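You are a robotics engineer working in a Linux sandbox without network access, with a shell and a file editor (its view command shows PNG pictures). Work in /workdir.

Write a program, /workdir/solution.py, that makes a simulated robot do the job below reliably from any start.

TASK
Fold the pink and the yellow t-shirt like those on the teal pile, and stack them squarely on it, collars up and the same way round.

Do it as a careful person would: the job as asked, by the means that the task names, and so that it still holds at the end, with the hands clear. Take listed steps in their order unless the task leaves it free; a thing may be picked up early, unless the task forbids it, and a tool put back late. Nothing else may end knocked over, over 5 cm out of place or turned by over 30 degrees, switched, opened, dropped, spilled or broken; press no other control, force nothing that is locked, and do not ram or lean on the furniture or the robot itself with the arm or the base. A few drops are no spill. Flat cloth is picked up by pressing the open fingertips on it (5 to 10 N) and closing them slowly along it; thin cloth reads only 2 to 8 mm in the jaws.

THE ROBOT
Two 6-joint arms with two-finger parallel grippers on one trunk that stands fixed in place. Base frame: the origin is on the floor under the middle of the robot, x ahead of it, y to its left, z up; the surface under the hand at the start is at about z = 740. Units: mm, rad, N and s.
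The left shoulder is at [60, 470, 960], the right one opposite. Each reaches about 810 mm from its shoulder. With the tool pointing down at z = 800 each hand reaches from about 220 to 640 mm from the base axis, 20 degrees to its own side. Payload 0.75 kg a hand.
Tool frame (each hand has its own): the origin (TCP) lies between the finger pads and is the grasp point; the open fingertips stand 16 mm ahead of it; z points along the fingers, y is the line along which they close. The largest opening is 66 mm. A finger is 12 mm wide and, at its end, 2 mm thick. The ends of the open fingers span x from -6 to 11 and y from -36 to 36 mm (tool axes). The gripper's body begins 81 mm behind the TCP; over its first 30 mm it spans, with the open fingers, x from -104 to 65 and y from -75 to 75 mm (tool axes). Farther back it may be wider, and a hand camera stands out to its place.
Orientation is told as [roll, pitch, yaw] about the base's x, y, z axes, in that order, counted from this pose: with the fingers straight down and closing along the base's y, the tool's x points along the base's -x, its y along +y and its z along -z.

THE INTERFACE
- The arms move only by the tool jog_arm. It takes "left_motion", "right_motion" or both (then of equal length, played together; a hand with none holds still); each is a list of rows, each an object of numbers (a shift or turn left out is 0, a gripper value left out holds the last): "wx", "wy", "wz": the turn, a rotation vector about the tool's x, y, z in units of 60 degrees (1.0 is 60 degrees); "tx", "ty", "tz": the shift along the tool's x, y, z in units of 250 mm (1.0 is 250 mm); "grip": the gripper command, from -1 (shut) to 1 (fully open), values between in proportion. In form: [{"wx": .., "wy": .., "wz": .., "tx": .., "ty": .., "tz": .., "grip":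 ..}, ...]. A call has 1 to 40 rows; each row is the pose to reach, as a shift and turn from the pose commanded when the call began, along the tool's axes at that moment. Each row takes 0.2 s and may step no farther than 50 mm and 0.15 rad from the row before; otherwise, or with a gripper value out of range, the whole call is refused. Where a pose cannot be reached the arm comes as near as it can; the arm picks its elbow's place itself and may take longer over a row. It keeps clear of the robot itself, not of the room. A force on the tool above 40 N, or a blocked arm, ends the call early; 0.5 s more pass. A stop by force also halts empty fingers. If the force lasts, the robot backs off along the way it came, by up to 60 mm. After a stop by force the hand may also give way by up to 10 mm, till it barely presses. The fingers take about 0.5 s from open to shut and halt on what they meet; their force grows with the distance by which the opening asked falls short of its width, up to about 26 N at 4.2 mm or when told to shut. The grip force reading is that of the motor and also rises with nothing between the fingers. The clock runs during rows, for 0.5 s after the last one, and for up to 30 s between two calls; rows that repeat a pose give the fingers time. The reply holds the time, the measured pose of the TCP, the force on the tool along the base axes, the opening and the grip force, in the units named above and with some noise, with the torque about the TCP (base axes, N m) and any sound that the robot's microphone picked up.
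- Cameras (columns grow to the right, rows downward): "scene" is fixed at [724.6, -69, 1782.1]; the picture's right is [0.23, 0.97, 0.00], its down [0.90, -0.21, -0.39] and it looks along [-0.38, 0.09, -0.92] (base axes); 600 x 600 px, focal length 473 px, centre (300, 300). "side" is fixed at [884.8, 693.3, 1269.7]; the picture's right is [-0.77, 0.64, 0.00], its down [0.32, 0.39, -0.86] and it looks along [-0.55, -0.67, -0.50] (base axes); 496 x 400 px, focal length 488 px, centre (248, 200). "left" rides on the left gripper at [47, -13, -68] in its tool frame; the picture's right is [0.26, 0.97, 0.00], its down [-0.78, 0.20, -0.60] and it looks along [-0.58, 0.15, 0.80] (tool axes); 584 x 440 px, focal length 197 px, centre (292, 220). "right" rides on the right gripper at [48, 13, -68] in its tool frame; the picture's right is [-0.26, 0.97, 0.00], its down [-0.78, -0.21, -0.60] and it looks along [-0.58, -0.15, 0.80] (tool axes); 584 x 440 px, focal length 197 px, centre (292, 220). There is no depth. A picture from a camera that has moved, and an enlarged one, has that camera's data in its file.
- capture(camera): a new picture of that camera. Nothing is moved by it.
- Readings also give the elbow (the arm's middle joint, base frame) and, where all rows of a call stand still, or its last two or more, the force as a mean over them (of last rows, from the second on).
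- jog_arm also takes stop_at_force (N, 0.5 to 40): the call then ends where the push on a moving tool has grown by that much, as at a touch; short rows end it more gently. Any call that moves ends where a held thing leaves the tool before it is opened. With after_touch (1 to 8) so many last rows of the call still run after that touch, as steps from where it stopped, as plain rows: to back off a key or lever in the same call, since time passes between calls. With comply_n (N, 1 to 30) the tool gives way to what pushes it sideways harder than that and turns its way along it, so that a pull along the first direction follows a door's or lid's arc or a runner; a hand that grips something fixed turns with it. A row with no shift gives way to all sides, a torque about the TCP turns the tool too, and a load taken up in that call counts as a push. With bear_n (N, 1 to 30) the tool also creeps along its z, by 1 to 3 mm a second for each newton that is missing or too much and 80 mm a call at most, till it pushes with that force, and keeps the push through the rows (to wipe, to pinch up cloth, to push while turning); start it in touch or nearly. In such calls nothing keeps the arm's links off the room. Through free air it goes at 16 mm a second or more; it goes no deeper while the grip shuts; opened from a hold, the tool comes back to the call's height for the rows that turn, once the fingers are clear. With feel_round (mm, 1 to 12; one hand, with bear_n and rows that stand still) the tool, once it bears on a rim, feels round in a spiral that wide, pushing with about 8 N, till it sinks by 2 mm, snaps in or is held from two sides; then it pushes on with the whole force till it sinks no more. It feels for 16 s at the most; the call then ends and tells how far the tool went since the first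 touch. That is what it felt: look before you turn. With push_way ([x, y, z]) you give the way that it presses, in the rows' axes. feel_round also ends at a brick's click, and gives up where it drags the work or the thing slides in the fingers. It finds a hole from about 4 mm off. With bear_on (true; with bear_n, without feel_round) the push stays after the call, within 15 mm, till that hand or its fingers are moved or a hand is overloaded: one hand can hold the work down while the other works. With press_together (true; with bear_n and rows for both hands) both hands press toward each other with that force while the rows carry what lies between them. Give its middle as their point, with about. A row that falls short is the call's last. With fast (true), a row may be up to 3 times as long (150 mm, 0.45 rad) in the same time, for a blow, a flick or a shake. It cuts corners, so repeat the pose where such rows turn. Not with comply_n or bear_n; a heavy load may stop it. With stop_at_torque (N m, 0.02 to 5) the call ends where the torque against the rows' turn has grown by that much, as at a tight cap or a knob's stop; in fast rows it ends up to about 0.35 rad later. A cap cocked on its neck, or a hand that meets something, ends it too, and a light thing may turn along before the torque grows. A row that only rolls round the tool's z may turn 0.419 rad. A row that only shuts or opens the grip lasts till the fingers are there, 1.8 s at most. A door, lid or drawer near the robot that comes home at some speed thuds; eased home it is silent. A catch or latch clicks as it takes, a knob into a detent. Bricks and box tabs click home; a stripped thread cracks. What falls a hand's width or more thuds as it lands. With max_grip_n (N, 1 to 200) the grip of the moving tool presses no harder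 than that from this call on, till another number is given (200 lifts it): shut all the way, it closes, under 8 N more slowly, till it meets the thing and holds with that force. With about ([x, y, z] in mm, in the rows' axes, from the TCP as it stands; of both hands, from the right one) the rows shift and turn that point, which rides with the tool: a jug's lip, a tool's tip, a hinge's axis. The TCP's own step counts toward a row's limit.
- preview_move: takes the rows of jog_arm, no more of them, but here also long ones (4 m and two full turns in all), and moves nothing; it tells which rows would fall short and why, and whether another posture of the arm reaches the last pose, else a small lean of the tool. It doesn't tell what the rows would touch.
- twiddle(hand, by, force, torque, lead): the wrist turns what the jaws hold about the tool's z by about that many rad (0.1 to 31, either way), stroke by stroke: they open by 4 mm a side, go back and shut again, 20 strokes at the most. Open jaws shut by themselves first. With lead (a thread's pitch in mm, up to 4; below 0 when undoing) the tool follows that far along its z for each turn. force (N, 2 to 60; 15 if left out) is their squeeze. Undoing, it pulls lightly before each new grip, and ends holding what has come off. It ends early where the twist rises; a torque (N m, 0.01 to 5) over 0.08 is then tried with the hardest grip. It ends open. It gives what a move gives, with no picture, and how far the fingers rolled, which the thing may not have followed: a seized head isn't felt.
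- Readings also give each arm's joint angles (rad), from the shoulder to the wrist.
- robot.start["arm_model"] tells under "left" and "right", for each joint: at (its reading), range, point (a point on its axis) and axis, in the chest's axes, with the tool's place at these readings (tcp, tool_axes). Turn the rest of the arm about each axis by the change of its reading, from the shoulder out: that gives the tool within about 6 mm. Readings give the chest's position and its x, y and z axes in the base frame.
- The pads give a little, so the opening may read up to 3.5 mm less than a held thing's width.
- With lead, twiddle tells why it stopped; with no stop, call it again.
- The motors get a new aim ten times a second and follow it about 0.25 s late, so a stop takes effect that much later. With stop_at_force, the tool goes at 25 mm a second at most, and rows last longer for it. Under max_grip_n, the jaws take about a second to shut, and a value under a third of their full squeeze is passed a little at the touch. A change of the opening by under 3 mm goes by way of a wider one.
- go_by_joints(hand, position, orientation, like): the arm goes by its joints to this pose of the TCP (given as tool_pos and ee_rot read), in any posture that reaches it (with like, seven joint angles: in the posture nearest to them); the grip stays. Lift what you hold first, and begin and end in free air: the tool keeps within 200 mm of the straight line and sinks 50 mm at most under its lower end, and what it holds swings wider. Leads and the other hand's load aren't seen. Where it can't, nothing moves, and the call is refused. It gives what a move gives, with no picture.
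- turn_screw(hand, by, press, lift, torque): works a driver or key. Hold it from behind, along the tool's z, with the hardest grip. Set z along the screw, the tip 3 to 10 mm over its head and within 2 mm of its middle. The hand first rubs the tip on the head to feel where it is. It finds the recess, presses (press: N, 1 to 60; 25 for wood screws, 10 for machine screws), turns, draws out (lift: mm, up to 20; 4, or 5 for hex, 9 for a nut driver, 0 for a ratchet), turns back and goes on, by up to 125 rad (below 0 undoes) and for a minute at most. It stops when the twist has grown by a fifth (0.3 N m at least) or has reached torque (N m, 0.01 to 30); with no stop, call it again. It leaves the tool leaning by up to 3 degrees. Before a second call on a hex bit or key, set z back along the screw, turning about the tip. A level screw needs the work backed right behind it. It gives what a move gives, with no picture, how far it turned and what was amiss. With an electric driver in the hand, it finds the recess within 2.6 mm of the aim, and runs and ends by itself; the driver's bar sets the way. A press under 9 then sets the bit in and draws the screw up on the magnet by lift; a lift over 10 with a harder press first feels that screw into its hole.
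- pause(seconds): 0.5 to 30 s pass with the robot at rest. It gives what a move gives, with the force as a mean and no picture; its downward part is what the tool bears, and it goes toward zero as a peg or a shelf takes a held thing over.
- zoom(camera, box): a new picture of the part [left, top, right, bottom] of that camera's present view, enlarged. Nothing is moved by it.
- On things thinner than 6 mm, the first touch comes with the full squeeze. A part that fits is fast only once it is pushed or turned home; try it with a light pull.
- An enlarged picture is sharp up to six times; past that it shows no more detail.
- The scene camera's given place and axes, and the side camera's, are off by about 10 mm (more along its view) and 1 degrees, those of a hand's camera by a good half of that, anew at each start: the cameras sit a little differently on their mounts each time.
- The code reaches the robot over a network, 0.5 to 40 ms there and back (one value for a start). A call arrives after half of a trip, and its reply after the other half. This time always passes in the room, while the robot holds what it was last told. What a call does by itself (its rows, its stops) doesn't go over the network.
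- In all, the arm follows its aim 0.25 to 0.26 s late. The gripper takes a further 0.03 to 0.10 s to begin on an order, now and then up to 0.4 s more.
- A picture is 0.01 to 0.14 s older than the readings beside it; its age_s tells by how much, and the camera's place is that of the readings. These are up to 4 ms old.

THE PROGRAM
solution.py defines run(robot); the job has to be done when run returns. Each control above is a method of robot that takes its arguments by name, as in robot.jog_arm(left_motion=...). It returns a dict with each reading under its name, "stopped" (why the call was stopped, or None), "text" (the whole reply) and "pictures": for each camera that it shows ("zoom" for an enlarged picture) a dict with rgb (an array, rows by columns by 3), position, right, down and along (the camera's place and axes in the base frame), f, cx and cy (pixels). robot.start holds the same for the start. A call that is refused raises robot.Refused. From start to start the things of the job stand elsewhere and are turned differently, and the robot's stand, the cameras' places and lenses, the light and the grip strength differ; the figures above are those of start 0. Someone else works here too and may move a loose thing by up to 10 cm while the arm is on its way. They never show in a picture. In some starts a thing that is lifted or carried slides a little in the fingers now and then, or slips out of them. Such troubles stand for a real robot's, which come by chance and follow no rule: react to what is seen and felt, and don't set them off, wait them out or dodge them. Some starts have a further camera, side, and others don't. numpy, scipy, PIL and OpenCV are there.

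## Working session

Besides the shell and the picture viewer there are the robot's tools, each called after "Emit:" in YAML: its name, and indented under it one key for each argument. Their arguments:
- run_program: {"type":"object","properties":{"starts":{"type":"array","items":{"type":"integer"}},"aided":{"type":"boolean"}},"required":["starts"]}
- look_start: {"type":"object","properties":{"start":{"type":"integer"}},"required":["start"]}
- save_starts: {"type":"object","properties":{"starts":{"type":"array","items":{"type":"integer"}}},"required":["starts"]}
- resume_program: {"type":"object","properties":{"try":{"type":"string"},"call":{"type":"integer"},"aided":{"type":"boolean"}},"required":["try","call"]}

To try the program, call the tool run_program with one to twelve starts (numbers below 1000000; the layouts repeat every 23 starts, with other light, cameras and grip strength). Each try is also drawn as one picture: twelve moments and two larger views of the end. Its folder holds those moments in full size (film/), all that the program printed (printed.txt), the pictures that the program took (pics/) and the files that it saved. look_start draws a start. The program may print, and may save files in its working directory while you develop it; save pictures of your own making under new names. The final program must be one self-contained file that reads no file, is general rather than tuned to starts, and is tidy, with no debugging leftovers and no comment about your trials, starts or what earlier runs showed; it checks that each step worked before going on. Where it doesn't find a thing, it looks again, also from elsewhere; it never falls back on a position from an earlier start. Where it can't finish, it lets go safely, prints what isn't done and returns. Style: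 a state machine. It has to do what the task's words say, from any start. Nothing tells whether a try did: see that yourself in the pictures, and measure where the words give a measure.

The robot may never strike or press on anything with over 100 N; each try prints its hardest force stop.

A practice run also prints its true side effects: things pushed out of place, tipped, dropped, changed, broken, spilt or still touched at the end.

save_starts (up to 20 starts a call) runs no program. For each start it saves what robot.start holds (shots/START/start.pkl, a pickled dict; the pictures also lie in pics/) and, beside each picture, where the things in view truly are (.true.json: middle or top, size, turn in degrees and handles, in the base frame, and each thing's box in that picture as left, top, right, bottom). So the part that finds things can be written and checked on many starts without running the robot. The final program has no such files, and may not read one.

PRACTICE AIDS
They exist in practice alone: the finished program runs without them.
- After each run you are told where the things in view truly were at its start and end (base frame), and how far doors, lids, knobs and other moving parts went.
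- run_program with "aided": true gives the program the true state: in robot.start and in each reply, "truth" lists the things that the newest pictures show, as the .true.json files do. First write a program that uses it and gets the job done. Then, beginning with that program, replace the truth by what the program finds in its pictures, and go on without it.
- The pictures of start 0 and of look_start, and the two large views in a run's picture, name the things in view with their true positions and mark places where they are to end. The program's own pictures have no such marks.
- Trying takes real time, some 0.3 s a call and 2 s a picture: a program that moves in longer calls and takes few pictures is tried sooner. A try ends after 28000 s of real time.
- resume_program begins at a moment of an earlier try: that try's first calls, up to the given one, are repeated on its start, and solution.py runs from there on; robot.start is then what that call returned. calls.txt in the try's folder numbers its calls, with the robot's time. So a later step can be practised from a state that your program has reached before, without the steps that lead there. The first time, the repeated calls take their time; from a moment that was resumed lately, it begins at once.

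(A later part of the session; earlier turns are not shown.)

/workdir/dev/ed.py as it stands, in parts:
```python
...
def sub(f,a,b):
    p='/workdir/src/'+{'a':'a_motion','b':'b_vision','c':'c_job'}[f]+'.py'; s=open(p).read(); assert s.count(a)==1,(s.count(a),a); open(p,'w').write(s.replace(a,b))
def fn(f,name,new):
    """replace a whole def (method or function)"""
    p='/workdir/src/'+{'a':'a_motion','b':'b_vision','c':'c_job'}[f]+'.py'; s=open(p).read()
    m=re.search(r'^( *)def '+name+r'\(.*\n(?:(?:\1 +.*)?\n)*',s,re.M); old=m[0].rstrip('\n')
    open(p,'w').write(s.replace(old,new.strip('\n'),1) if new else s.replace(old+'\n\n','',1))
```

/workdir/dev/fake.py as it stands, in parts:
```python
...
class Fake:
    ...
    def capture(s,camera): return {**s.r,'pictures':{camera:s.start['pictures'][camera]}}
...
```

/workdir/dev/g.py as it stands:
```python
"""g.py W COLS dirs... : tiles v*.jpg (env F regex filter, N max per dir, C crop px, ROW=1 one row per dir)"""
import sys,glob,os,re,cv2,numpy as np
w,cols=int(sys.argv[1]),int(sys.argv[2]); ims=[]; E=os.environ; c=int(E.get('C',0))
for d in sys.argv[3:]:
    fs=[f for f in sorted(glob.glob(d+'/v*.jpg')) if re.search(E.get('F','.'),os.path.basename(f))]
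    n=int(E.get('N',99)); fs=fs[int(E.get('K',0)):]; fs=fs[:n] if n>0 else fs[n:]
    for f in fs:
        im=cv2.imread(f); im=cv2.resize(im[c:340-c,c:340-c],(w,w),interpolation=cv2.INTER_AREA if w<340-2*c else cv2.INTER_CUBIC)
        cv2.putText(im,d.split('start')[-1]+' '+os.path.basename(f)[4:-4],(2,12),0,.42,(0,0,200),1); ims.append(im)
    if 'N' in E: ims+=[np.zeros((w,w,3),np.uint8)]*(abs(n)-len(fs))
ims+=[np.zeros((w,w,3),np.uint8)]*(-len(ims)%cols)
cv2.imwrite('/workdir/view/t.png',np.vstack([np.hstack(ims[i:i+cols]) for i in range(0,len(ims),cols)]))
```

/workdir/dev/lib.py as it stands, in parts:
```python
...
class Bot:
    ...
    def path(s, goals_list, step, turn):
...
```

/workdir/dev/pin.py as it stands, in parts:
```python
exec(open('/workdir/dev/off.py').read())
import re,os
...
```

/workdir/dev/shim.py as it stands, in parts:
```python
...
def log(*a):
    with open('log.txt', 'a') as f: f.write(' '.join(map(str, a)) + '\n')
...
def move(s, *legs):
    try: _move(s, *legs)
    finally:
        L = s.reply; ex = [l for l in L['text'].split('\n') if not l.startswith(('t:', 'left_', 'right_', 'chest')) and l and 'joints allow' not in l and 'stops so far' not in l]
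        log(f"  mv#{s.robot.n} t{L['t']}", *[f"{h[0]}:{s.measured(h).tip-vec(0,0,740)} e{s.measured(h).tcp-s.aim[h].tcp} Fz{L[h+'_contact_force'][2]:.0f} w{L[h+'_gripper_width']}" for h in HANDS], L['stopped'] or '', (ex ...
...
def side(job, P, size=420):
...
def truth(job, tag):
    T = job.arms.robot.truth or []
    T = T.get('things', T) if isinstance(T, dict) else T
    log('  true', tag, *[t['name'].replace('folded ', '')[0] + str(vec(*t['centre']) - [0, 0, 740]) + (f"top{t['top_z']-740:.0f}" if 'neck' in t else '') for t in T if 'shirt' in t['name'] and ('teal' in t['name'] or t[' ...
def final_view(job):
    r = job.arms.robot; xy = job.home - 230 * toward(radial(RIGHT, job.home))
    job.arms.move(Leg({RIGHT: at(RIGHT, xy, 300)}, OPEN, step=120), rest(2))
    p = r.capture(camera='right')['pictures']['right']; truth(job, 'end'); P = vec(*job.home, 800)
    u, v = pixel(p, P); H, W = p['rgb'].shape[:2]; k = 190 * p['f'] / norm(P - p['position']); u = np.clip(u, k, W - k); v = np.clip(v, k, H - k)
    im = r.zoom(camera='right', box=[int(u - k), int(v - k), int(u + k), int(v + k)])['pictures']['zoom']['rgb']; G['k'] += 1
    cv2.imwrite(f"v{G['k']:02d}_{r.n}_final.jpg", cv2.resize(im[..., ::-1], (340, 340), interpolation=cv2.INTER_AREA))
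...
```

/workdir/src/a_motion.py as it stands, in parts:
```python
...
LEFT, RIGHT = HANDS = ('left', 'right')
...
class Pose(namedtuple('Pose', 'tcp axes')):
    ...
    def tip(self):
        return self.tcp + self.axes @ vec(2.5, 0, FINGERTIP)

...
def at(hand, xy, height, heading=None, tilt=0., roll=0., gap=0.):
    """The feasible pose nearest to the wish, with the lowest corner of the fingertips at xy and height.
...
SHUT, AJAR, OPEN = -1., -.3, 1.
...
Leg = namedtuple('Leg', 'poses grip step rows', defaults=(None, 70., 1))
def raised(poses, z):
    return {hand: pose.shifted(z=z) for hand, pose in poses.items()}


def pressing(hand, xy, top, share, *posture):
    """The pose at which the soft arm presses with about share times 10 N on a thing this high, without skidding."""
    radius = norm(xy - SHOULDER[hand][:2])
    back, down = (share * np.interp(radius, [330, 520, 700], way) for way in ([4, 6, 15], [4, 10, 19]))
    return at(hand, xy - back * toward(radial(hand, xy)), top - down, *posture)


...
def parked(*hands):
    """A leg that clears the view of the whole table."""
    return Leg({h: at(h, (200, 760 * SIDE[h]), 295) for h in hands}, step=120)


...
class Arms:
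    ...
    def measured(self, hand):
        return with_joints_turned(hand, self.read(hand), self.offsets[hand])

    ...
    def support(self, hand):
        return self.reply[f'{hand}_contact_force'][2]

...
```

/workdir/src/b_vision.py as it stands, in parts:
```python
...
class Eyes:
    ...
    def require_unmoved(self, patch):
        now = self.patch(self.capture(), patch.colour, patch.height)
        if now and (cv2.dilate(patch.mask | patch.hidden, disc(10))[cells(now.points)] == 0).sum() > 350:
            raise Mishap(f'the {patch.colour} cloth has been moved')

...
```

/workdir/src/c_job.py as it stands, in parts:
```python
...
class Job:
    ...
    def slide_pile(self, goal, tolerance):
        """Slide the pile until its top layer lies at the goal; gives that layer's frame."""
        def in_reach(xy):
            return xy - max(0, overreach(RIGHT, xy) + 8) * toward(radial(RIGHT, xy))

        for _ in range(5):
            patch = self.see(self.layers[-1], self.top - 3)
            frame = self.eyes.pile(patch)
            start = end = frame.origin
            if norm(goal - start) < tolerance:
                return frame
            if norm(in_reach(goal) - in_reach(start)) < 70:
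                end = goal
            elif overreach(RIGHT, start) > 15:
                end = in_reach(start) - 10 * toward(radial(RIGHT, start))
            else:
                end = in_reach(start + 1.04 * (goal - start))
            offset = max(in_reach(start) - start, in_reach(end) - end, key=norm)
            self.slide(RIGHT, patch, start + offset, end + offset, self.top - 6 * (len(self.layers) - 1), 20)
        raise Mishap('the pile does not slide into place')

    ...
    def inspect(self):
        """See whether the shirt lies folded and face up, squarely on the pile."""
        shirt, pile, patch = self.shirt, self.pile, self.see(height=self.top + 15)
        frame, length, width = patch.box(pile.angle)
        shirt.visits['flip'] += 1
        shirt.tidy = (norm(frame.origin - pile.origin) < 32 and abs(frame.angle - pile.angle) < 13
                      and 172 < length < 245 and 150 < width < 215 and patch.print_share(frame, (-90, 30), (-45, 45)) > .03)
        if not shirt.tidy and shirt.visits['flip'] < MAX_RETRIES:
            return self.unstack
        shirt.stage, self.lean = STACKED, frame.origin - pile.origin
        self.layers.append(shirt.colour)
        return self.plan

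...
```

```bash
cd /workdir; cat dev/shim.py; cat dev/h2.py; cat dev/b.sh; ls dev runs | tail -80
```

```text
# ===== dev shim
import pickle, glob, time, traceback, functools
np.set_printoptions(precision=0, suppress=True, linewidth=200)
def log(*a):
    with open('log.txt', 'a') as f: f.write(' '.join(map(str, a)) + '\n')
class Proxy:
    def __init__(s, r): s.r, s.n, s.start, s.Refused, s.t, s.truth = r, 0, r.start, r.Refused, 0, None
    def __getattr__(s, k):
        def f(**kw):
            o = getattr(s.r, k)(**kw); s.n += 1; s.t = o.get('t', s.t); s.truth = o.get('truth') or s.truth; return o
        return f
G = {'state': '', 'hist': [], 'k': 0}
def _wrap(cls, name, after):
    f = getattr(cls, name)
    @functools.wraps(f)
    def g(s, *a, **k):
        o = f(s, *a, **k); after(s, o, *a, **k); return o
    setattr(cls, name, g)
_move = Arms.move
def move(s, *legs):
    try: _move(s, *legs)
    finally:
        L = s.reply; ex = [l for l in L['text'].split('\n') if not l.startswith(('t:', 'left_', 'right_', 'chest')) and l and 'joints allow' not in l and 'stops so far' not in l]
        log(f"  mv#{s.robot.n} t{L['t']}", *[f"{h[0]}:{s.measured(h).tip-vec(0,0,740)} e{s.measured(h).tcp-s.aim[h].tcp} Fz{L[h+'_contact_force'][2]:.0f} w{L[h+'_gripper_width']}" for h in HANDS], L['stopped'] or '', (ex, [L[h+'_joint angles'] for h in HANDS]) if ex else '')
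Arms.move = move
def _save(s, o, picture, colour, height):
    G['view'] = (picture, height, 0, o)
_wrap(Eyes, 'patch', _save)
def _look(s, o, colour, height=4.):
    if o is None: return
    G['k'] += 1; G['name'] = f"v{G['k']:02d}_{s.robot.n}_{G['state']}"; p, h, off, _ = G['view']
    G['im'] = from_above(p, h)[..., ::-1].copy(); G['mid'] = (o.outline.min(0) + o.outline.max(0)) / 2; _flush()
    pickle.dump(dict(picture={k: v for k, v in p.items() if k != 'rgb'}, png=cv2.imencode('.png', p['rgb'])[1], height=h, offset=off, tone=s.tone, brightness=s.brightness, colour=colour), open(G['name'] + '.pkl', 'wb'))
def _flush():
    r, c = cells(G['mid']); im = np.pad(G['im'], ((170, 170), (170, 170), (0, 0)))
    cv2.imwrite(G['name'] + '.jpg', im[r:r + 340, c:c + 340].transpose(1, 0, 2)[::-1, ::-1])
def _px(p): return tuple(int(v) for v in cells(p)[::-1])
def _poly(P): cv2.polylines(G['im'], [np.array([_px(p) for p in P])], True, (255, 0, 0), 1); _flush()
_wrap(Eyes, 'look', _look)
def _fs(s, o):
    log('  fit', o[0].point(213, 0), f'{o[0].angle:.0f}', '/'.join('%.0f' % (100 * v) for v in o[1]), f'A{s.area/1000:.0f} p{s.print_share(o[0], (75, 215), (-25, 60)):.2f}', *[round(s.extent(o[0], 1, d)[0]) for d in (70, 220, 380)])
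    if min(o[1][:2]) > .4:
        for l in SIDE_LINES: cv2.polylines(G['im'], [np.array([_px(p) for p in o[0].point(*l.T)])], False, (255, 0, 0), 1)
    _flush()
_wrap(Patch, 'far_side', _fs)
def _bx(s, o, a):
    log('  box', o.frame.origin, f'{o.frame.angle:.0f} {o.length:.0f}x{o.width:.0f} ext', np.ptp(o.frame.local(s.outline), axis=0)); _poly([o.frame.point(i * o.length / 2, j * o.width / 2) for i, j in ((1, 1), (1, -1), (-1, -1), (-1, 1))])
_wrap(Patch, 'box', _bx)
_wrap(Eyes, 'pile', lambda s, o, *a: o and (log('  pile', o.origin, round(o.angle, 1)), _poly([o.point(i * 106, j * 90) for i, j in ((1, 1), (1, -1), (-1, -1), (-1, 1))])))
_pinch = Job.pinch
def pinch(s, patch, wishes, *a, **k):
    for w in wishes.values(): cv2.circle(G['im'], _px(w[0]), 4, (255, 0, 0), -1)
    _flush(); log('  pinch', {h: w[0] for h, w in wishes.items()}); return _pinch(s, patch, wishes, *a, **k)
Job.pinch = pinch
def _state(name):
    f = getattr(Job, name)
    @functools.wraps(f)
    def g(s):
        r = s.arms.robot; G['state'] = name; log(f'STATE {name} call {r.n} t {r.t}' + (f' span {s.shirt.span:.0f}' if name in ('walk','spread') else f' edge {s.edge:.0f}' if name=='make_room' else ''))
        d = {k: v for k, v in vars(s).items() if k not in ('arms', 'eyes')}
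        G['hist'].append(dict(n=r.n, t=s.arms.reply['t'], k=G['k'], state=name, job=enc(d), aim=enc(s.arms.aim), sent=enc(s.arms.sent), offsets=s.arms.offsets, eyes={k: v for k, v in vars(s.eyes).items() if k not in ('robot', 'whole')}, pos=[s.arms.reply[h + '_tool_pos'] for h in HANDS]))
        pickle.dump(G['hist'], open('state.pkl', 'wb'))
        if STOP(s, name): return None
        return f(s)
    setattr(Job, name, g)
def enc(o):
    if isinstance(o, Shirt): return ('@Shirt', enc(vars(o)))
    if isinstance(o, (Pose, Frame, Box)): return ('@' + type(o).__name__, [enc(v) for v in o])
    if type(o) is dict: return {k: enc(v) for k, v in o.items()}
    return [enc(v) for v in o] if type(o) is list else o
def dec(o):
    if type(o) is tuple and isinstance(o[0], str) and o[0][0] == '@':
        if o[0] != '@Shirt': return globals()[o[0][1:]](*dec(o[1]))
        s = Shirt(''); vars(s).update(dec(o[1])); return s
    if type(o) is dict: return {k: dec(v) for k, v in o.items()}
    return [dec(v) for v in o] if type(o) is list else o
STOP = lambda job, name: False
SETUP = lambda job: None
def run(robot):
    try:
        for n, f in list(vars(Job).items()):
            if callable(f) and not hasattr(f, '__wrapped__') and f.__code__.co_argcount == 1 and n not in ('put_down', 'withdraw') and not n.startswith('_'): _state(n)
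        r = Proxy(robot); resumed = 'left_tool_pos' not in r.start or r.start['t'] > 1
        if resumed: r.start = {**robot.pause(seconds=.5), 'pictures': robot.capture(camera='scene')['pictures']}
        job = Job(r); state = 'survey'
        if resumed:
            H = [h for f in sorted(glob.glob('/workdir/runs/*/state.pkl')) for h in pickle.load(open(f, 'rb'))]
            h = min(H, key=lambda h: round(abs(h['t'] + .6 - r.start['t']) + norm(np.array(h['pos']) - [r.start[k + '_tool_pos'] for k in HANDS]).sum(), 1))
            vars(job).update(dec(h['job'])); job.arms.aim = dec(h['aim']); job.arms.sent = dec(h['sent']); job.arms.offsets = h['offsets']; vars(job.eyes).update(h['eyes']); state = h['state']; r.n = h['n'] + 2; G['k'] = h['k']
        job.run(getattr(job, SETUP(job) or state)); log('END', r.t)
    except Exception as e:
        log(traceback.format_exc())
print = log
_fe = fit_errors
def fit_errors(S, T):
    pickle.dump(([(h, tuple(q), {k: v for k, v in p.items() if k != 'rgb'}, u) for h, q, p, u in S], [(h, tuple(q)) for h, q in T]), open('cal.pkl', 'wb'))
    o, e = _fe(S, T); f = lambda a: ','.join('%.1f' % v for v in a); g = lambda a: ','.join('%.0f' % v for v in a)
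    log('  cal', f(o[LEFT]), f(o[RIGHT]), f(e))
    log('  res', g(norm(pixel(remounted(p, e), with_joints_turned(h, q, o[h]).tip) - u) * 900 / p['f'] for h, q, p, u in S), g(with_joints_turned(h, q, o[h]).lowest - 740 for h, q in T))
    return o, e

def side(job, P, size=420):
    r = job.arms.robot
    if 'side' not in G:
        try: G['side'] = r.capture(camera='side')['pictures']['side']
        except Exception: G['side'] = None
    p = G['side']
    if p is None: return
    u, v = pixel(p, vec(*P)); H, W = p['rgb'].shape[:2]; k = min(size / 2 * p['f'] / norm(vec(*P) - p['position']), H / 2); u = np.clip(u, k, W - k); v = np.clip(v, k, H - k)
    im = r.zoom(camera='side', box=[int(u - k), int(v - k), int(u + k), int(v + k)])['pictures']['zoom']['rgb']; G['k'] += 1
    cv2.imwrite(f"v{G['k']:02d}_{r.n}_side{G['state']}.jpg", cv2.resize(im[..., ::-1], (340, 340), interpolation=cv2.INTER_AREA))
def truth(job, tag):
    T = job.arms.robot.truth or []
    T = T.get('things', T) if isinstance(T, dict) else T
    log('  true', tag, *[t['name'].replace('folded ', '')[0] + str(vec(*t['centre']) - [0, 0, 740]) + (f"top{t['top_z']-740:.0f}" if 'neck' in t else '') for t in T if 'shirt' in t['name'] and ('teal' in t['name'] or t['centre'][2] > 775)])
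def final_view(job):
    r = job.arms.robot; xy = job.home - 230 * toward(radial(RIGHT, job.home))
    job.arms.move(Leg({RIGHT: at(RIGHT, xy, 300)}, OPEN, step=120), rest(2))
    p = r.capture(camera='right')['pictures']['right']; truth(job, 'end'); P = vec(*job.home, 800)
    u, v = pixel(p, P); H, W = p['rgb'].shape[:2]; k = 190 * p['f'] / norm(P - p['position']); u = np.clip(u, k, W - k); v = np.clip(v, k, H - k)
    im = r.zoom(camera='right', box=[int(u - k), int(v - k), int(u + k), int(v + k)])['pictures']['zoom']['rgb']; G['k'] += 1
    cv2.imwrite(f"v{G['k']:02d}_{r.n}_final.jpg", cv2.resize(im[..., ::-1], (340, 340), interpolation=cv2.INTER_AREA))
_wrap(Patch, 'print_share', lambda s, o, f, a, b: a[0] < 0 and log(f'  print {o:.2f}'))
def STOP(job,name):
    global SLIDE_STEP
    if name=='make_room': G['var']=int(abs(job.eyes.error[0])*1000)
    if name=='return_pile': SLIDE_STEP=(30,70)[G.get('var',0)%2]; log('  var',SLIDE_STEP)
    if name=='plan': SLIDE_STEP=30
    if name=='flip': side(job,(*job.ready_place,780))
    if name=='inspect': side(job,(*job.pile.origin,790),330); truth(job,'')
    if name=='report' and job.home is not None: final_view(job)
    return job.arms.robot.t>(330 if name=='pick' else 380 if name in('trail','stretch') else 520)
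#!/bin/bash
# build dev solution: src + shim + stdin
cd /workdir; cat src/a_motion.py src/b_vision.py src/c_job.py dev/shim.py - > solution.py; python3 -m py_compile solution.py
048_start15
049_start15
050_start15
051_start1
051_start15
051_start3
051_start8
052_start1
052_start15
052_start16
052_start19
052_start20
052_start22
052_start3
052_start8
053_start1
053_start15
053_start16
053_start19
053_start20
053_start22
053_start3
053_start8
054_start1
054_start15
054_start16
054_start20
054_start22
054_start8
055_start15
055_start16
055_start19
055_start20
055_start8
056_start1
056_start15
056_start16
056_start19
056_start20
056_start22
056_start3
056_start8
057_start100
057_start101
057_start102
057_start103
057_start92
057_start93
057_start94
057_start95
057_start96
057_start97
057_start98
057_start99
058_start104
058_start105
058_start106
058_start107
058_start108
058_start109
058_start110
058_start111
058_start112
058_start113
058_start114
058_start115
059_start116
059_start117
059_start118
059_start119
059_start120
059_start121
059_start122
059_start123
059_start124
059_start125
059_start126
059_start127
060_start118
061_start118
```

```bash
cd /workdir; grep -h "ended early" runs/059*/log.txt | cut -c1-260 | sed 's/[0-9.]\+/N/g' | sort | uniq -c | sort -rn | head -12; grep -h -B1 "ended early" runs/059_start12[0-3]/log.txt | cut -c1-200 | head -40; cat dev/s.py dev/ed.py dev/smoke.sh
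```

```text
      5 scoop: a move ended early: stopped in row N (left hand): the force on the tool passed its limit at N N (the readings are from after the stop); the commanded pose is now the measured one
      1 turn_over: a move ended early: stopped in row N (right hand): the force on the tool passed its limit at N N (the readings are from after the stop); the commanded pose is now the measured one
      1 stretch: a move ended early: stopped in row N (right hand): the force on the tool passed its limit at N N (the readings are from after the stop); the commanded pose is now the measured one
      1 stretch: a move ended early: stopped in row N (right hand): the arm was blocked; the commanded pose is now the measured one
      1 stretch: a move ended early: stopped in row N (left hand): the arm was blocked; the commanded pose is now the measured one
      1 spread: a move ended early: stopped in row N (right hand): the held thing left the tool; the commanded pose is now the measured one
      1 spread: a move ended early: stopped in row N (right hand): the force on the tool passed its limit at N N (the readings are from after the stop); the commanded pose is now the measured one
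      1 make_room: a move ended early: stopped in row N (right hand): the force on the tool passed its limit at N N (the readings are from after the stop); the commanded pose is now the measured one
      1 halve: a move ended early: out of reach
  mv#275 t376.6 l:[461.  85. 343.] e[0. 0. 0.] Fz-5 w2.5 r:[443. -62. 351.] e[0. 0. 0.] Fz-1 w2.2 stopped in row 8 (right hand): the arm was blocked; the commanded pose is now the measured one (['stop
stretch: a move ended early: stopped in row 8 (right hand): the arm was blocked; the commanded pose is now the measured one
--
  mv#276 t331.5 l:[366. 241.  28.] e[0. 0. 0.] Fz2 w60.7 r:[386.  71.  26.] e[0. 0. 0.] Fz-4 w60.3 stopped in row 4 (left hand): the force on the tool passed its limit at 50 N (the readings are from a
scoop: a move ended early: stopped in row 4 (left hand): the force on the tool passed its limit at 50 N (the readings are from after the stop); the commanded pose is now the measured one
--
  mv#55 t48.4 l:[219. 768. 291.] e[0. 0. 0.] Fz1 w0.0 r:[ 296. -366.   16.] e[0. 0. 0.] Fz8 w65.4 stopped in row 4 (right hand): the force on the tool passed its limit at 44 N (the readings are from a
make_room: a move ended early: stopped in row 4 (right hand): the force on the tool passed its limit at 44 N (the readings are from after the stop); the commanded pose is now the measured one
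--
  mv#110 t127.8 l:[425.  83. 337.] e[0. 0. 0.] Fz-5 w2.5 r:[415. -72. 345.] e[0. 0. 0.] Fz-6 w2.2 stopped in row 8 (right hand): the force on the tool passed its limit at 40 N (the readings are from a
stretch: a move ended early: stopped in row 8 (right hand): the force on the tool passed its limit at 40 N (the readings are from after the stop); the commanded pose is now the measured one
--
  mv#220 t324.1 l:[406. 276. 126.] e[0. 0. 0.] Fz-3 w2.4 r:[ 407. -272.  130.] e[0. 0. 0.] Fz-2 w0.0 stopped in row 17 (right hand): the held thing left the tool; the commanded pose is now the measure
spread: a move ended early: stopped in row 17 (right hand): the held thing left the tool; the commanded pose is now the measured one
"""very compact state trace of runs; env M=1 shows mishaps in full"""
import sys,re,os
AB=dict(pick='P',trail='t',spread='s',turn_over='T',first_side='1',second_side='2',halve='H',smooth='m',swing='w',set_aside='ASIDE ',fetch_pile='F',bring='',scoop='c',flip='f',inspect='I',unstack='U',return_pile='R',report='END')
for d in sys.argv[1:]:
    o=''
    for b in open(d+'/log.txt').read().split('STATE ')[1:]:
        n=b.split()[0]; o+=AB.get(n,'' if n in('survey','calibrate','make_room','plan','stretch') else '<'+n+'>'); g=lambda r:(re.findall(r,b) or [''])[0]
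        if n=='second_side': o+='('+' '.join(g(r'fit .*?\] +(\S+) (\S+) A\S+ p\S+ (.*)')).replace(' -',' ')+')'
        if n in('halve','inspect') : o+='('+g(r'(\d+x\d+)')+')'
        if n in('set_aside','report'): o+=g(r' t (\d+)')+'s '
        for m in re.findall(r'^[a-z_]+: (.*)',b,re.M): o+='!'+(m if 'M' in os.environ else 'force' if 'force' in m else ''.join(w[:4] for w in m.split()[-3:]))+' '
        if 'Traceback' in b: o+='CRASH '+b.split('\n')[-3]
    print(d.split('start')[-1],o)
import re
def sub(f,a,b):
    p='/workdir/src/'+{'a':'a_motion','b':'b_vision','c':'c_job'}[f]+'.py'; s=open(p).read(); assert s.count(a)==1,(s.count(a),a); open(p,'w').write(s.replace(a,b))
def fn(f,name,new):
    """replace a whole def (method or function)"""
    p='/workdir/src/'+{'a':'a_motion','b':'b_vision','c':'c_job'}[f]+'.py'; s=open(p).read()
    m=re.search(r'^( *)def '+name+r'\(.*\n(?:(?:\1 +.*)?\n)*',s,re.M); old=m[0].rstrip('\n')
    open(p,'w').write(s.replace(old,new.strip('\n'),1) if new else s.replace(old+'\n\n','',1))
#!/bin/bash
cd /workdir
for t in "fold 1" "smoke 1" "end 3" "end 1"; do set -- $t; dev/b.sh < dev/h_$1.py && python3 dev/fake.py $2; grep -A14 Traceback /tmp/fake/log.txt; echo "$t: $(grep -E '^STATE' /tmp/fake/log.txt | cut -d' ' -f2 | awk '!s[$0]++' | tr '\n' ' ')"; grep -E '^[a-z_]+: ' /tmp/fake/log.txt | cut -c1-90 | sort -u; done
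```

```bash
cd /workdir; python3 dev/s.py runs/059* | cut -c1-900
```

```text
116 PtsssTsT12(-93 100/98 103 110 105)H(417x180)mwwASIDE 188s PtsssT12(90 99/100 98 106 102)H(418x198)mwwFwc!force c!undetheshir cfI(191x236)URP
117 PtssTsT12(-90 100/98 112 112 105)H(411x200)mwwASIDE 174s Pts!catctheclot tsssT12(93 100/96 105 106 102)H(414x212)mwwwFwc!force c!undetheshir cfI(198x233)URP
118 Ptssssssssssss!shirwasfoun PtsssTsT12(87 100/100 90 101 113)H(403x173)mwP
119 Ptss!catctheclot tsssTsT12(-88 100/100 105 110 116)TsT12(-87 100/97 75 92 105)H(409x164)m!isinview w!isinview w!isinview w!isinview END247s 
120 Pt!therighhand tsstsssTsTsTsTsT12(-83 97/86 61 97 105)TssTPts!catctheclot tssT!themeasone P
121 PtssTsT12(-88 100/99 87 107 106)H(406x202)mwwASIDE 168s PtsssT12(92 100/100 107 115 102)H(408x200)mwwFwc!force c!undetheshir cfI(195x212)wc!undetheshir c!undetheshir cfI(188x221)UR!isinview R!isinview R!isinview END517s 
122 PtsssssssssssTs!shirwasfoun PtssTsssssTsT12(-91 100/97 105 113 116)T
123 !force PtsssT!force Pts!catctheclot ts!catctheclot t!catctheclot Pts!catctheclot ts!catctheclot ts!themeasone P
124 PtsssT!catctheclot TsT12(-93 100/98 102 105 97)H(413x188)mwwASIDE 210s PtssT12(89 100/100 83 91 87)H(420x184)mwwFwcfI(189x210)wcfI(172x221)UR!slidintoplac R!slidintoplac R
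125 Pt!catctheclot tsssTsT12(-90 100/93 103 109 109)H(415x199)mwwASIDE 201s P!catctheclot tsssT12(84 99/100 78 95 103)H(415x185)!outofreac H(415x185)mwwFwc!force c!undetheshir cfI(268x211)URP
126 PtssTsT12(-93 100/93 103 100 102)H(420x182)mwwASIDE 173s PtsssT12(86 99/98 81 101 100)H(416x193)mwwFwc!force c!undetheshir cfI(187x218)URP
127 Pts!force tsssssssT!catctheclot T!force T!catctheclot PtssT!themeasone Ptss!losttheclot tss!catctheclot t
```

```bash
cd /workdir; for s in 117 119 120 123 124 125 127; do echo == $s; grep -B6 "did not catch" runs/059_start$s/log.txt | grep -E "mv#|pinch|catch" | sed -E 's/\. +/ /g; s/\[ +/[/g; s/\.\]/]/g' | cut -c1-130 | head -12; done
```

```text
== 117
  mv#177 t215.0 l:[323 224 106] e[0 4 -7] Fz-6 w0.0 r:[326 -215 17] e[3 5 5] Fz3 w3.9  
  pinch {'left': array([586., 138])}
  mv#178 t216.7 l:[590 132 43] e[1 1 -1] Fz2 w35.9 r:[326 -215 17] e[2 5 5] Fz4 w3.9  
  mv#179 t218.1 l:[588 127 3] e[7 -10 19] Fz11 w0.0 r:[325 -215 17] e[2 4 5] Fz2 w3.9  
  mv#180 t220.3 l:[586 124 3] e[8 -10 20] Fz12 w0.0 r:[325 -216 16] e[2 4 4] Fz3 w3.9  
  mv#181 t222.6 l:[583 118 4] e[8 -12 23] Fz13 w0.0 r:[325 -216 16] e[2 4 4] Fz3 w3.9  
spread: the fingers did not catch the cloth
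== 119
  mv#79 t88.1 l:[423 265 106] e[-3 2 -8] Fz-6 w0.0 r:[426 -132 7] e[-0 1 -5] Fz-3 w2.1  
  pinch {'left': array([640.,  32])}
  mv#80 t89.5 l:[644 34 45] e[0 5 -4] Fz4 w36.5 r:[426 -132 8] e[-0 1 -5] Fz-4 w2.1  
  mv#81 t91.4 l:[633 19 5] e[-0 -18 19] Fz9 w0.0 r:[425 -132 8] e[-0 1 -5] Fz-4 w2.1  
  mv#82 t93.6 l:[631 19 5] e[-1 -19 21] Fz8 w0.0 r:[425 -132 8] e[-1 1 -4] Fz-4 w2.1  
  mv#83 t95.4 l:[627 15 6] e[-1 -22 23] Fz7 w0.0 r:[425 -132 8] e[-1 1 -4] Fz-3 w2.1  
spread: the fingers did not catch the cloth
== 120
  mv#239 t318.1 l:[321 243 107] e[-0 7 -6] Fz-6 w0.1 r:[322 -230 17] e[1 5 5] Fz4 w2.2  
  pinch {'left': array([534., -88])}
  mv#240 t319.8 l:[536 -85 47] e[1 4 -2] Fz3 w35.9 r:[322 -231 17] e[1 4 5] Fz4 w2.2  
  mv#241 t321.6 l:[549 -76 6] e[21 5 19] Fz11 w0.0 r:[321 -231 17] e[0 4 5] Fz2 w2.2  
  mv#242 t323.9 l:[549 -75 6] e[25 5 21] Fz12 w0.0 r:[321 -231 17] e[-0 4 5] Fz3 w2.2  
  mv#243 t326.1 l:[546 -74 6] e[26 6 23] Fz11 w0.0 r:[321 -231 17] e[-0 4 5] Fz2 w2.2  
spread: the fingers did not catch the cloth
== 123
  mv#133 t165.4 l:[279 257 111] e[4 11 -2] Fz-6 w0.3 r:[289 -246 18] e[14 -1 6] Fz3 w1.9  
  pinch {'left': array([454., 156])}
  mv#134 t166.6 l:[460 171 47] e[7 15 3] Fz2 w36.0 r:[289 -247 18] e[14 -1 6] Fz4 w1.9  
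  mv#135 t167.9 l:[464 166 3] e[14 7 13] Fz14 w0.0 r:[289 -247 18] e[13 -1 6] Fz2 w1.9  
  mv#136 t170.2 l:[463 168 3] e[16 8 14] Fz13 w0.0 r:[288 -248 18] e[13 -2 6] Fz3 w1.9  
  mv#137 t172.4 l:[460 167 3] e[17 7 15] Fz13 w0.0 r:[288 -248 18] e[13 -2 6] Fz2 w1.9  
spread: the fingers did not catch the cloth
  mv#151 t196.6 l:[279 259 111] e[5 11 -2] Fz-6 w0.1 r:[289 -249 20] e[14 -1 8] Fz3 w2.0  
  pinch {'left': array([490.,  10])}
  mv#152 t198.6 l:[511 27 38] e[19 20 -6] Fz1 w36.2 r:[289 -249 20] e[14 -2 8] Fz2 w2.0  
  mv#153 t200.0 l:[521 44 2] e[37 29 17] Fz15 w0.2 r:[289 -249 20] e[14 -2 8] Fz3 w2.0  
  mv#154 t202.2 l:[519 44 2] e[40 31 19] Fz14 w0.2 r:[289 -250 20] e[14 -2 8] Fz2 w2.0  
== 124
  pinch {'left': array([622., 150]), 'right': array([570., -218])}
  mv#102 t116.9 l:[625 140 38] e[-2 1 -7] Fz2 w38.0 r:[559 -204 45] e[-4 0 2] Fz2 w37.8  
  mv#104 t118.0 l:[631 137 35] e[0 0 0] Fz-0 w38.0 r:[559 -204 17] e[0 0 0] Fz-5 w37.8 stopped in row 3 (left hand): the force on 
  mv#105 t120.2 l:[627 134 5] e[6 -5 17] Fz6 w2.7 r:[562 -200 4] e[6 1 15] Fz3 w0.0  
  mv#106 t122.5 l:[627 134 5] e[7 -5 17] Fz6 w2.7 r:[559 -195 4] e[5 3 16] Fz3 w0.0  
  mv#107 t124.9 l:[620 142 80] e[-0 2 -9] Fz-4 w0.0 r:[559 -195 4] e[5 3 16] Fz3 w0.0  
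turn_over: the fingers did not catch the cloth
== 125
  mv#59 t56.5 l:[378 452 38] e[3 -2 -0] Fz2 w5.2 r:[333 -480 247] e[3 -0 2] Fz1 w33.0  
  pinch {'right': array([246.,  82])}
  mv#62 t58.9 l:[378 452 37] e[2 -2 -1] Fz3 w5.2 r:[246 91 45] e[-2 -3 1] Fz1 w37.7  
  mv#63 t59.9 l:[378 452 37] e[2 -2 -1] Fz2 w5.2 r:[247 93 8] e[0 0 0] Fz2 w37.7  (["right hand out of reach, approached as far as
  mv#64 t61.2 l:[377 452 37] e[2 -2 -1] Fz2 w5.2 r:[248 95 9] e[0 0 0] Fz3 w42.8  (["right hand out of reach, approached as far as
  mv#65 t62.6 l:[377 452 37] e[2 -2 -1] Fz3 w5.2 r:[252 106 11] e[0 0 0] Fz3 w47.8  (["right hand out of reach, approached as far 
trail: the fingers did not catch the cloth
  pinch {'right': array([260., -408])}
  mv#172 t212.1 l:[198 751 286] e[-2 -8 -9] Fz-4 w65.9 r:[265 -415 45] e[5 0 1] Fz3 w46.2  
  mv#174 t213.5 l:[198 751 286] e[0 0 0] Fz-0 w65.9 r:[269 -414 6] e[0 0 0] Fz6 w45.8 stopped in row 4 (right hand): the force on 
  mv#175 t215.3 l:[198 751 286] e[0 0 0] Fz0 w65.9 r:[268 -422 5] e[0 0 0] Fz4 w23.5 stopped in row 6 (right hand): the force on t
  mv#176 t217.3 l:[198 751 286] e[0 0 0] Fz-0 w65.9 r:[267 -426 5] e[0 0 0] Fz5 w10.9 stopped in row 6 (right hand): the force on 
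== 127
  pinch {'left': array([529., 180]), 'right': array([602., -190])}
  mv#153 t205.8 l:[527 175 49] e[0 4 5] Fz1 w37.9 r:[597 -174 58] e[1 2 15] Fz2 w38.1  
  mv#155 t207.8 l:[529 170 2] e[7 -4 15] Fz11 w2.8 r:[595 -173 4] e[7 8 19] Fz5 w0.0  
  mv#156 t209.5 l:[529 170 2] e[7 -4 15] Fz11 w2.8 r:[593 -167 5] e[9 8 22] Fz5 w0.0  
  mv#157 t211.8 l:[529 170 2] e[7 -4 15] Fz10 w2.8 r:[592 -164 4] e[11 8 22] Fz8 w0.0  
  mv#158 t213.5 l:[517 180 74] e[-4 5 -14] Fz-5 w0.0 r:[592 -164 4] e[11 8 22] Fz8 w0.0  
turn_over: the fingers did not catch the cloth
  pinch {'left': array([529., 175]), 'right': array([608., -200])}
  mv#166 t224.2 l:[522 166 47] e[-5 -0 3] Fz2 w37.9 r:[607 -187 55] e[4 -1 12] Fz2 w37.9  
  mv#168 t226.1 l:[527 161 2] e[5 -9 15] Fz9 w3.2 r:[603 -187 4] e[10 4 19] Fz7 w0.2  
  mv#169 t228.1 l:[527 161 2] e[5 -9 15] Fz10 w3.2 r:[598 -180 5] e[10 4 21] Fz6 w0.2  
  mv#170 t229.7 l:[527 161 2] e[0 0 0] Fz3 w3.2 r:[604 -172 34] e[0 0 0] Fz2 w43.9 stopped in row 6 (right hand): the force on the
```

```bash
cd /workdir; for s in 121 124; do grep -E "STATE (inspect|fetch|return|unstack)|true|  pile|print" runs/059_start$s/log.txt | cut -c1-200 | head -20; grep -A3 "STATE inspect" runs/059_start$s/log.txt | grep box; done; cat shots/1/pics/*scene*.true.json | head -c 1500
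```

```text
STATE fetch_pile call 246 t 306.3
  pile [ 603. -445.] -0.8
  pile [ 603. -445.] -0.8
  pile [ 410. -174.] 3.6
  pile [ 436. -197.] 4.8
STATE inspect call 326 t 388.4
  true  y[ 432. -190.   53.]top78
  print 0.25
STATE inspect call 403 t 470.3
  true  p[ 426. -197.   74.]top98 y[ 432. -189.   50.]top73
STATE unstack call 406 t 470.3
STATE return_pile call 416 t 485.4
  pile [ 438. -171.] 2.4
  pile [ 507. -278.] 15.3
STATE return_pile call 437 t 508.6
STATE return_pile call 442 t 513.1
  true end y[ 603. -458.   38.]top85 t[ 556. -379.   31.] t[ 560. -368.   10.]
  box [ 438. -187.] 4 195x212 ext [213. 225.]
  box [ 434. -204.] 8 188x221 ext [209. 235.]
STATE fetch_pile call 261 t 324.5
  pile [ 743. -388.] 0.9
  pile [ 743. -388.] 0.9
  pile [ 422. -189.] -9.7
STATE inspect call 306 t 377.0
  true  y[ 429. -189.   56.]top87
  print 0.17
STATE inspect call 339 t 420.8
  true  p[ 426. -197.   78.]top110 y[ 429. -189.   54.]top81
STATE unstack call 342 t 420.8
STATE return_pile call 352 t 435.9
  pile [ 428. -175.] -9.5
  pile [ 501. -234.] -7.5
  pile [ 514. -237.] -9.4
  pile [ 509. -236.] -9.0
  pile [ 515. -238.] -9.6
STATE return_pile call 394 t 484.8
  pile [ 521. -239.] -9.3
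  pile [ 512. -237.] -9.3
  pile [ 522. -239.] -9.5
  box [ 433. -190.] -8 189x210 ext [209. 227.]
  box [ 433. -195.] -11 172x221 ext [203. 249.]
{"time_s": 0.0, "things": [{"name": "pink t-shirt", "centre": [484.0, 434.0, 766.0], "corners": [[397.0, 384.0, 771.0], [544.0, 313.0, 747.0], [555.0, 524.0, 748.0], [393.0, 508.0, 745.0]], "top_z": 813.0, "own_corners": [[498.0, 422.0, 741.0], [487.0, 488.0, 741.0], [480.0, 529.0, 745.0], [519.0, 342.0, 741.0]], "lies_open": 0.24, "neck": [525.0, 542.0, 741.0], "box": [421, 342, 533, 422]}, {"name": "yellow t-shirt", "centre": [427.0, -356.0, 766.0], "corners": [[356.0, -446.0, 748.0], [518.0, -430.0, 745.0], [514.0, -306.0, 771.0], [367.0, -235.0, 747.0]], "top_z": 813.0, "own_corners": [[413.0, -344.0, 741.0], [424.0, -410.0, 741.0], [431.0, -451.0, 745.0], [392.0, -264.0, 741.0]], "lies_open": 0.24, "neck": [386.0, -464.0, 741.0], "box": [75, 352, 187, 433]}]}
```

```bash
cd /workdir; rm -rf src_059; cp -r src src_059; cat > /tmp/e.py <<'E'
import sys; sys.path.insert(0,'/workdir/dev')
from ed import *
fn('c','slide','''
    def slide(self, hand, patch, start, goal, top, heading, force=8.):
        """Press the open fingertips on a thing this high, with this force at least, and draw it along."""
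        def above(xy, height, **leg):
            return Leg(raised({hand: at(hand, xy, top, heading, 25)}, height), OPEN, **leg)

        def press(xy):
            nonlocal level
            for _ in range(5):
                arms.move(Leg({hand: pressing(hand, xy, level, 1, heading, 25)}, step=SLIDE_STEP))
                lack = force - arms.support(hand)
                if lack < 2:
                    break
                level = max(level - min(lack, 8), top - 55)

        arms, level = self.arms, top - 8
        arms.move(above(start, 110, step=110), above(start, 45, rows=2))
        self.eyes.require_unmoved(patch)
        arms.move(above(start, 0, rows=2))
        press(start)
        began = arms.measured(hand).tip[:2]
        for share in .15, .55, 1:
            press(start + share * (goal - start))
        press(goal + np.clip(goal - start - (arms.measured(hand).tip[:2] - began), -45, 45))
        end = arms.measured(hand).tip[:2]
        arms.move(above(end, 20, rows=2), above(end, 120), parked(hand))
''')
sub('c',"self.top - 6 * (len(self.layers) - 1), 20)","self.top - 3 * (len(self.layers) - 1), 20,\n                       15 if len(self.layers) > 1 else 8)")
sub('c',"and 172 < length < 245 and 150 < width < 215 and","and 165 < length < 250 and 150 < width < 230 and")
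E
python3 /tmp/e.py
dev/b.sh <<'E'
def STOP(job,name):
    global SLIDE_STEP
    if name=='return_pile':
        SLIDE_STEP=50
        T=job.arms.robot.truth; log(T)
        old=Arms.move
        def mv(s,*l):
            old(s,*l)
            if s.support(RIGHT)>12: job.eyes.capture(); truth(job,'')
        Arms.move=mv
    if name=='report' and job.home is not None: final_view(job); log(job.arms.robot.truth); side(job,(*job.home,790),330)
    return False
E
```

```text
(no output)
```

Emit:
resume_program:
  try: "059_start124"
  call: 339
  aided: true

```text
start 124: the program ran to its end; ended at 442 s after 36 calls; force stops 1, the hardest at 40 N; side effects: none; picture: runs/062_start124/film.png
truly, at the start (base frame, mm): pink t-shirt middle [537.0, 344.0, 766.0], its own corners (two of the hem, then the upper outer ends) [[552.0, 333.0, 741.0], [534.0, 397.0, 741.0], [522.0, 438.0, 745.0], [582.0, 255.0, 741.0]], the middle of its top edge [566.0, 455.0, 741.0], 24% lying open; yellow t-shirt middle [470.0, -344.0, 766.0], its own corners (two of the hem, then the upper outer ends) [[459.0, -328.0, 741.0], [453.0, -394.0, 741.0], [449.0, -436.0, 745.0], [461.0, -245.0, 741.0]], the middle of its top edge [402.0, -436.0, 741.0], 24% lying open
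truly, at the end (base frame, mm): pink t-shirt middle [758.0, -409.0, 814.0], its own corners (two of the hem, then the upper outer ends) [[812.0, -345.0, 801.0], [771.0, -508.0, 758.0], [767.0, -387.0, 805.0], [795.0, -300.0, 812.0]], the middle of its top edge [845.0, -418.0, 802.0], 27% lying open; yellow t-shirt middle [755.0, -399.0, 792.0], its own corners (two of the hem, then the upper outer ends) [[876.0, -364.0, 774.0], [837.0, -489.0, 782.0], [756.0, -444.0, 787.0], [737.0, -415.0, 798.0]], the middle of its top edge [857.0, -403.0, 790.0], 28% lying open; folded teal t-shirt middle [751.0, -403.0, 771.0], turned -104.0 degrees; folded teal t-shirt middle [763.0, -404.0, 750.0], turned -107.0 degrees
```

```bash
cd /workdir; grep -v "^\[" runs/062_start124/log.txt | sed -E 's/l:.*r:/r:/; s/\. +/ /g; s/\[ +/[/g; s/\.\]/]/g' | cut -c1-140; grep "^\[" runs/062_start124/log.txt | tail -1 | cut -c1-1800; rm -f view/t.png; F='' N=8 python3 dev/g.py 300 4 runs/062_start124
```

```text
STATE inspect call 341 t 0
  box [432 -195] -11 172x222 ext [204 249]
  print 0.21
STATE plan call 343 t 0
STATE return_pile call 343 t 0
  mv#344 t422.9 r:[199 -757 291] e[-1 2 -4] Fz-2 w23.1  
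  pile [429 -183] 13.9
  mv#347 t425.3 r:[436 -179 145] e[-1 2 18] Fz4 w65.6  
  mv#349 t426.3 r:[438 -177 98] e[1 3 16] Fz5 w65.6  
  mv#350 t427.0 r:[434 -181 83] e[2 3 17] Fz4 w65.6  
  mv#351 t427.7 r:[435 -180 75] e[2 3 18] Fz4 w65.6  
  mv#352 t428.4 r:[436 -180 69] e[4 4 19] Fz6 w65.6  
  mv#353 t429.3 r:[437 -180 62] e[5 4 21] Fz7 w65.6  
  mv#354 t430.0 r:[440 -178 59] e[7 5 25] Fz16 w65.6  
  true  p[429 -197 71]top107 y[431 -188 51]top79 t[428 -195 31] t[441 -198 10]
  mv#356 t431.2 r:[482 -202 58] e[-0 14 26] Fz11 w65.3  
  mv#357 t431.9 r:[483 -202 58] e[0 14 28] Fz15 w65.3  
  true  p[467 -219 70]top113 y[464 -210 51]top77 t[460 -216 31] t[472 -219 10]
  mv#359 t433.2 r:[617 -279 57] e[3 24 32] Fz14 w65.3  
  true  p[600 -297 70]top113 y[597 -288 51]top77 t[593 -293 31] t[605 -296 10]
  mv#361 t434.6 r:[764 -376 59] e[5 26 39] Fz12 w65.2  
  true  p[748 -394 70]top113 y[745 -385 51]top77 t[741 -390 31] t[753 -391 10]
  mv#363 t435.3 r:[766 -376 58] e[7 25 41] Fz14 w65.3  
  true  p[748 -394 70]top114 y[745 -385 51]top77 t[741 -390 31] t[753 -391 10]
  mv#365 t436.0 r:[778 -392 59] e[9 31 41] Fz12 w65.7  
  mv#366 t436.7 r:[780 -392 58] e[10 31 42] Fz14 w65.1  
  true  p[761 -408 70]top115 y[756 -399 51]top76 t[751 -403 31] t[763 -404 10]
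  mv#368 t439.6 r:[194 -759 290] e[-6 1 -5] Fz-3 w66.0  
  pile [763 -383] 3.7
STATE plan call 370 t 439.6
STATE report call 370 t 439.6
  mv#371 t441.5 r:[515 -421 316] e[0 -6 16] Fz-6 w66.0  
  true end p[758 -409 74]top108 y[755 -399 52]top76 t[751 -403 31] t[763 -404 10]
END 441.5
[{'name': 'pink t-shirt', 'centre': [758.0, -409.0, 814.0], 'corners': [[652.0, -473.0, 838.0], [824.0, -517.0, 823.0], [857.0, -333.0, 815.0], [710.0, -304.0, 825.0]], 'top_z': 848.0, 'own_corners': [[812.0, -345.0, 801.0], [771.0, -508.0, 758.0], [767.0, -387.0, 805.0], [795.0, -300.0, 812.0]], 'lies_open': 0.27, 'neck': [845.0, -418.0, 802.0]}, {'name': 'yellow t-shirt', 'centre': [755.0, -399.0, 792.0], 'corners': [[656.0, -485.0, 792.0], [839.0, -494.0, 791.0], [868.0, -323.0, 796.0], [692.0, -280.0, 794.0]], 'top_z': 816.0, 'own_corners': [[876.0, -364.0, 774.0], [837.0, -489.0, 782.0], [756.0, -444.0, 787.0], [737.0, -415.0, 798.0]], 'lies_open': 0.28, 'neck': [857.0, -403.0, 790.0]}, {'name': 'folded teal t-shirt', 'centre': [751.0, -403.0, 771.0], 'size': [189.0, 229.0, 21.0], 'yaw': -104.0, 'tilt': 0, 'foot_top_z': [761.0, 782.0]}, {'name': 'folded teal t-shirt', 'centre': [763.0, -404.0, 750.0], 'size': [189.0, 229.0, 21.0], 'yaw': -107.0, 'tilt': 0, 'foot_top_z': [738.0, 762.0]}]
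```

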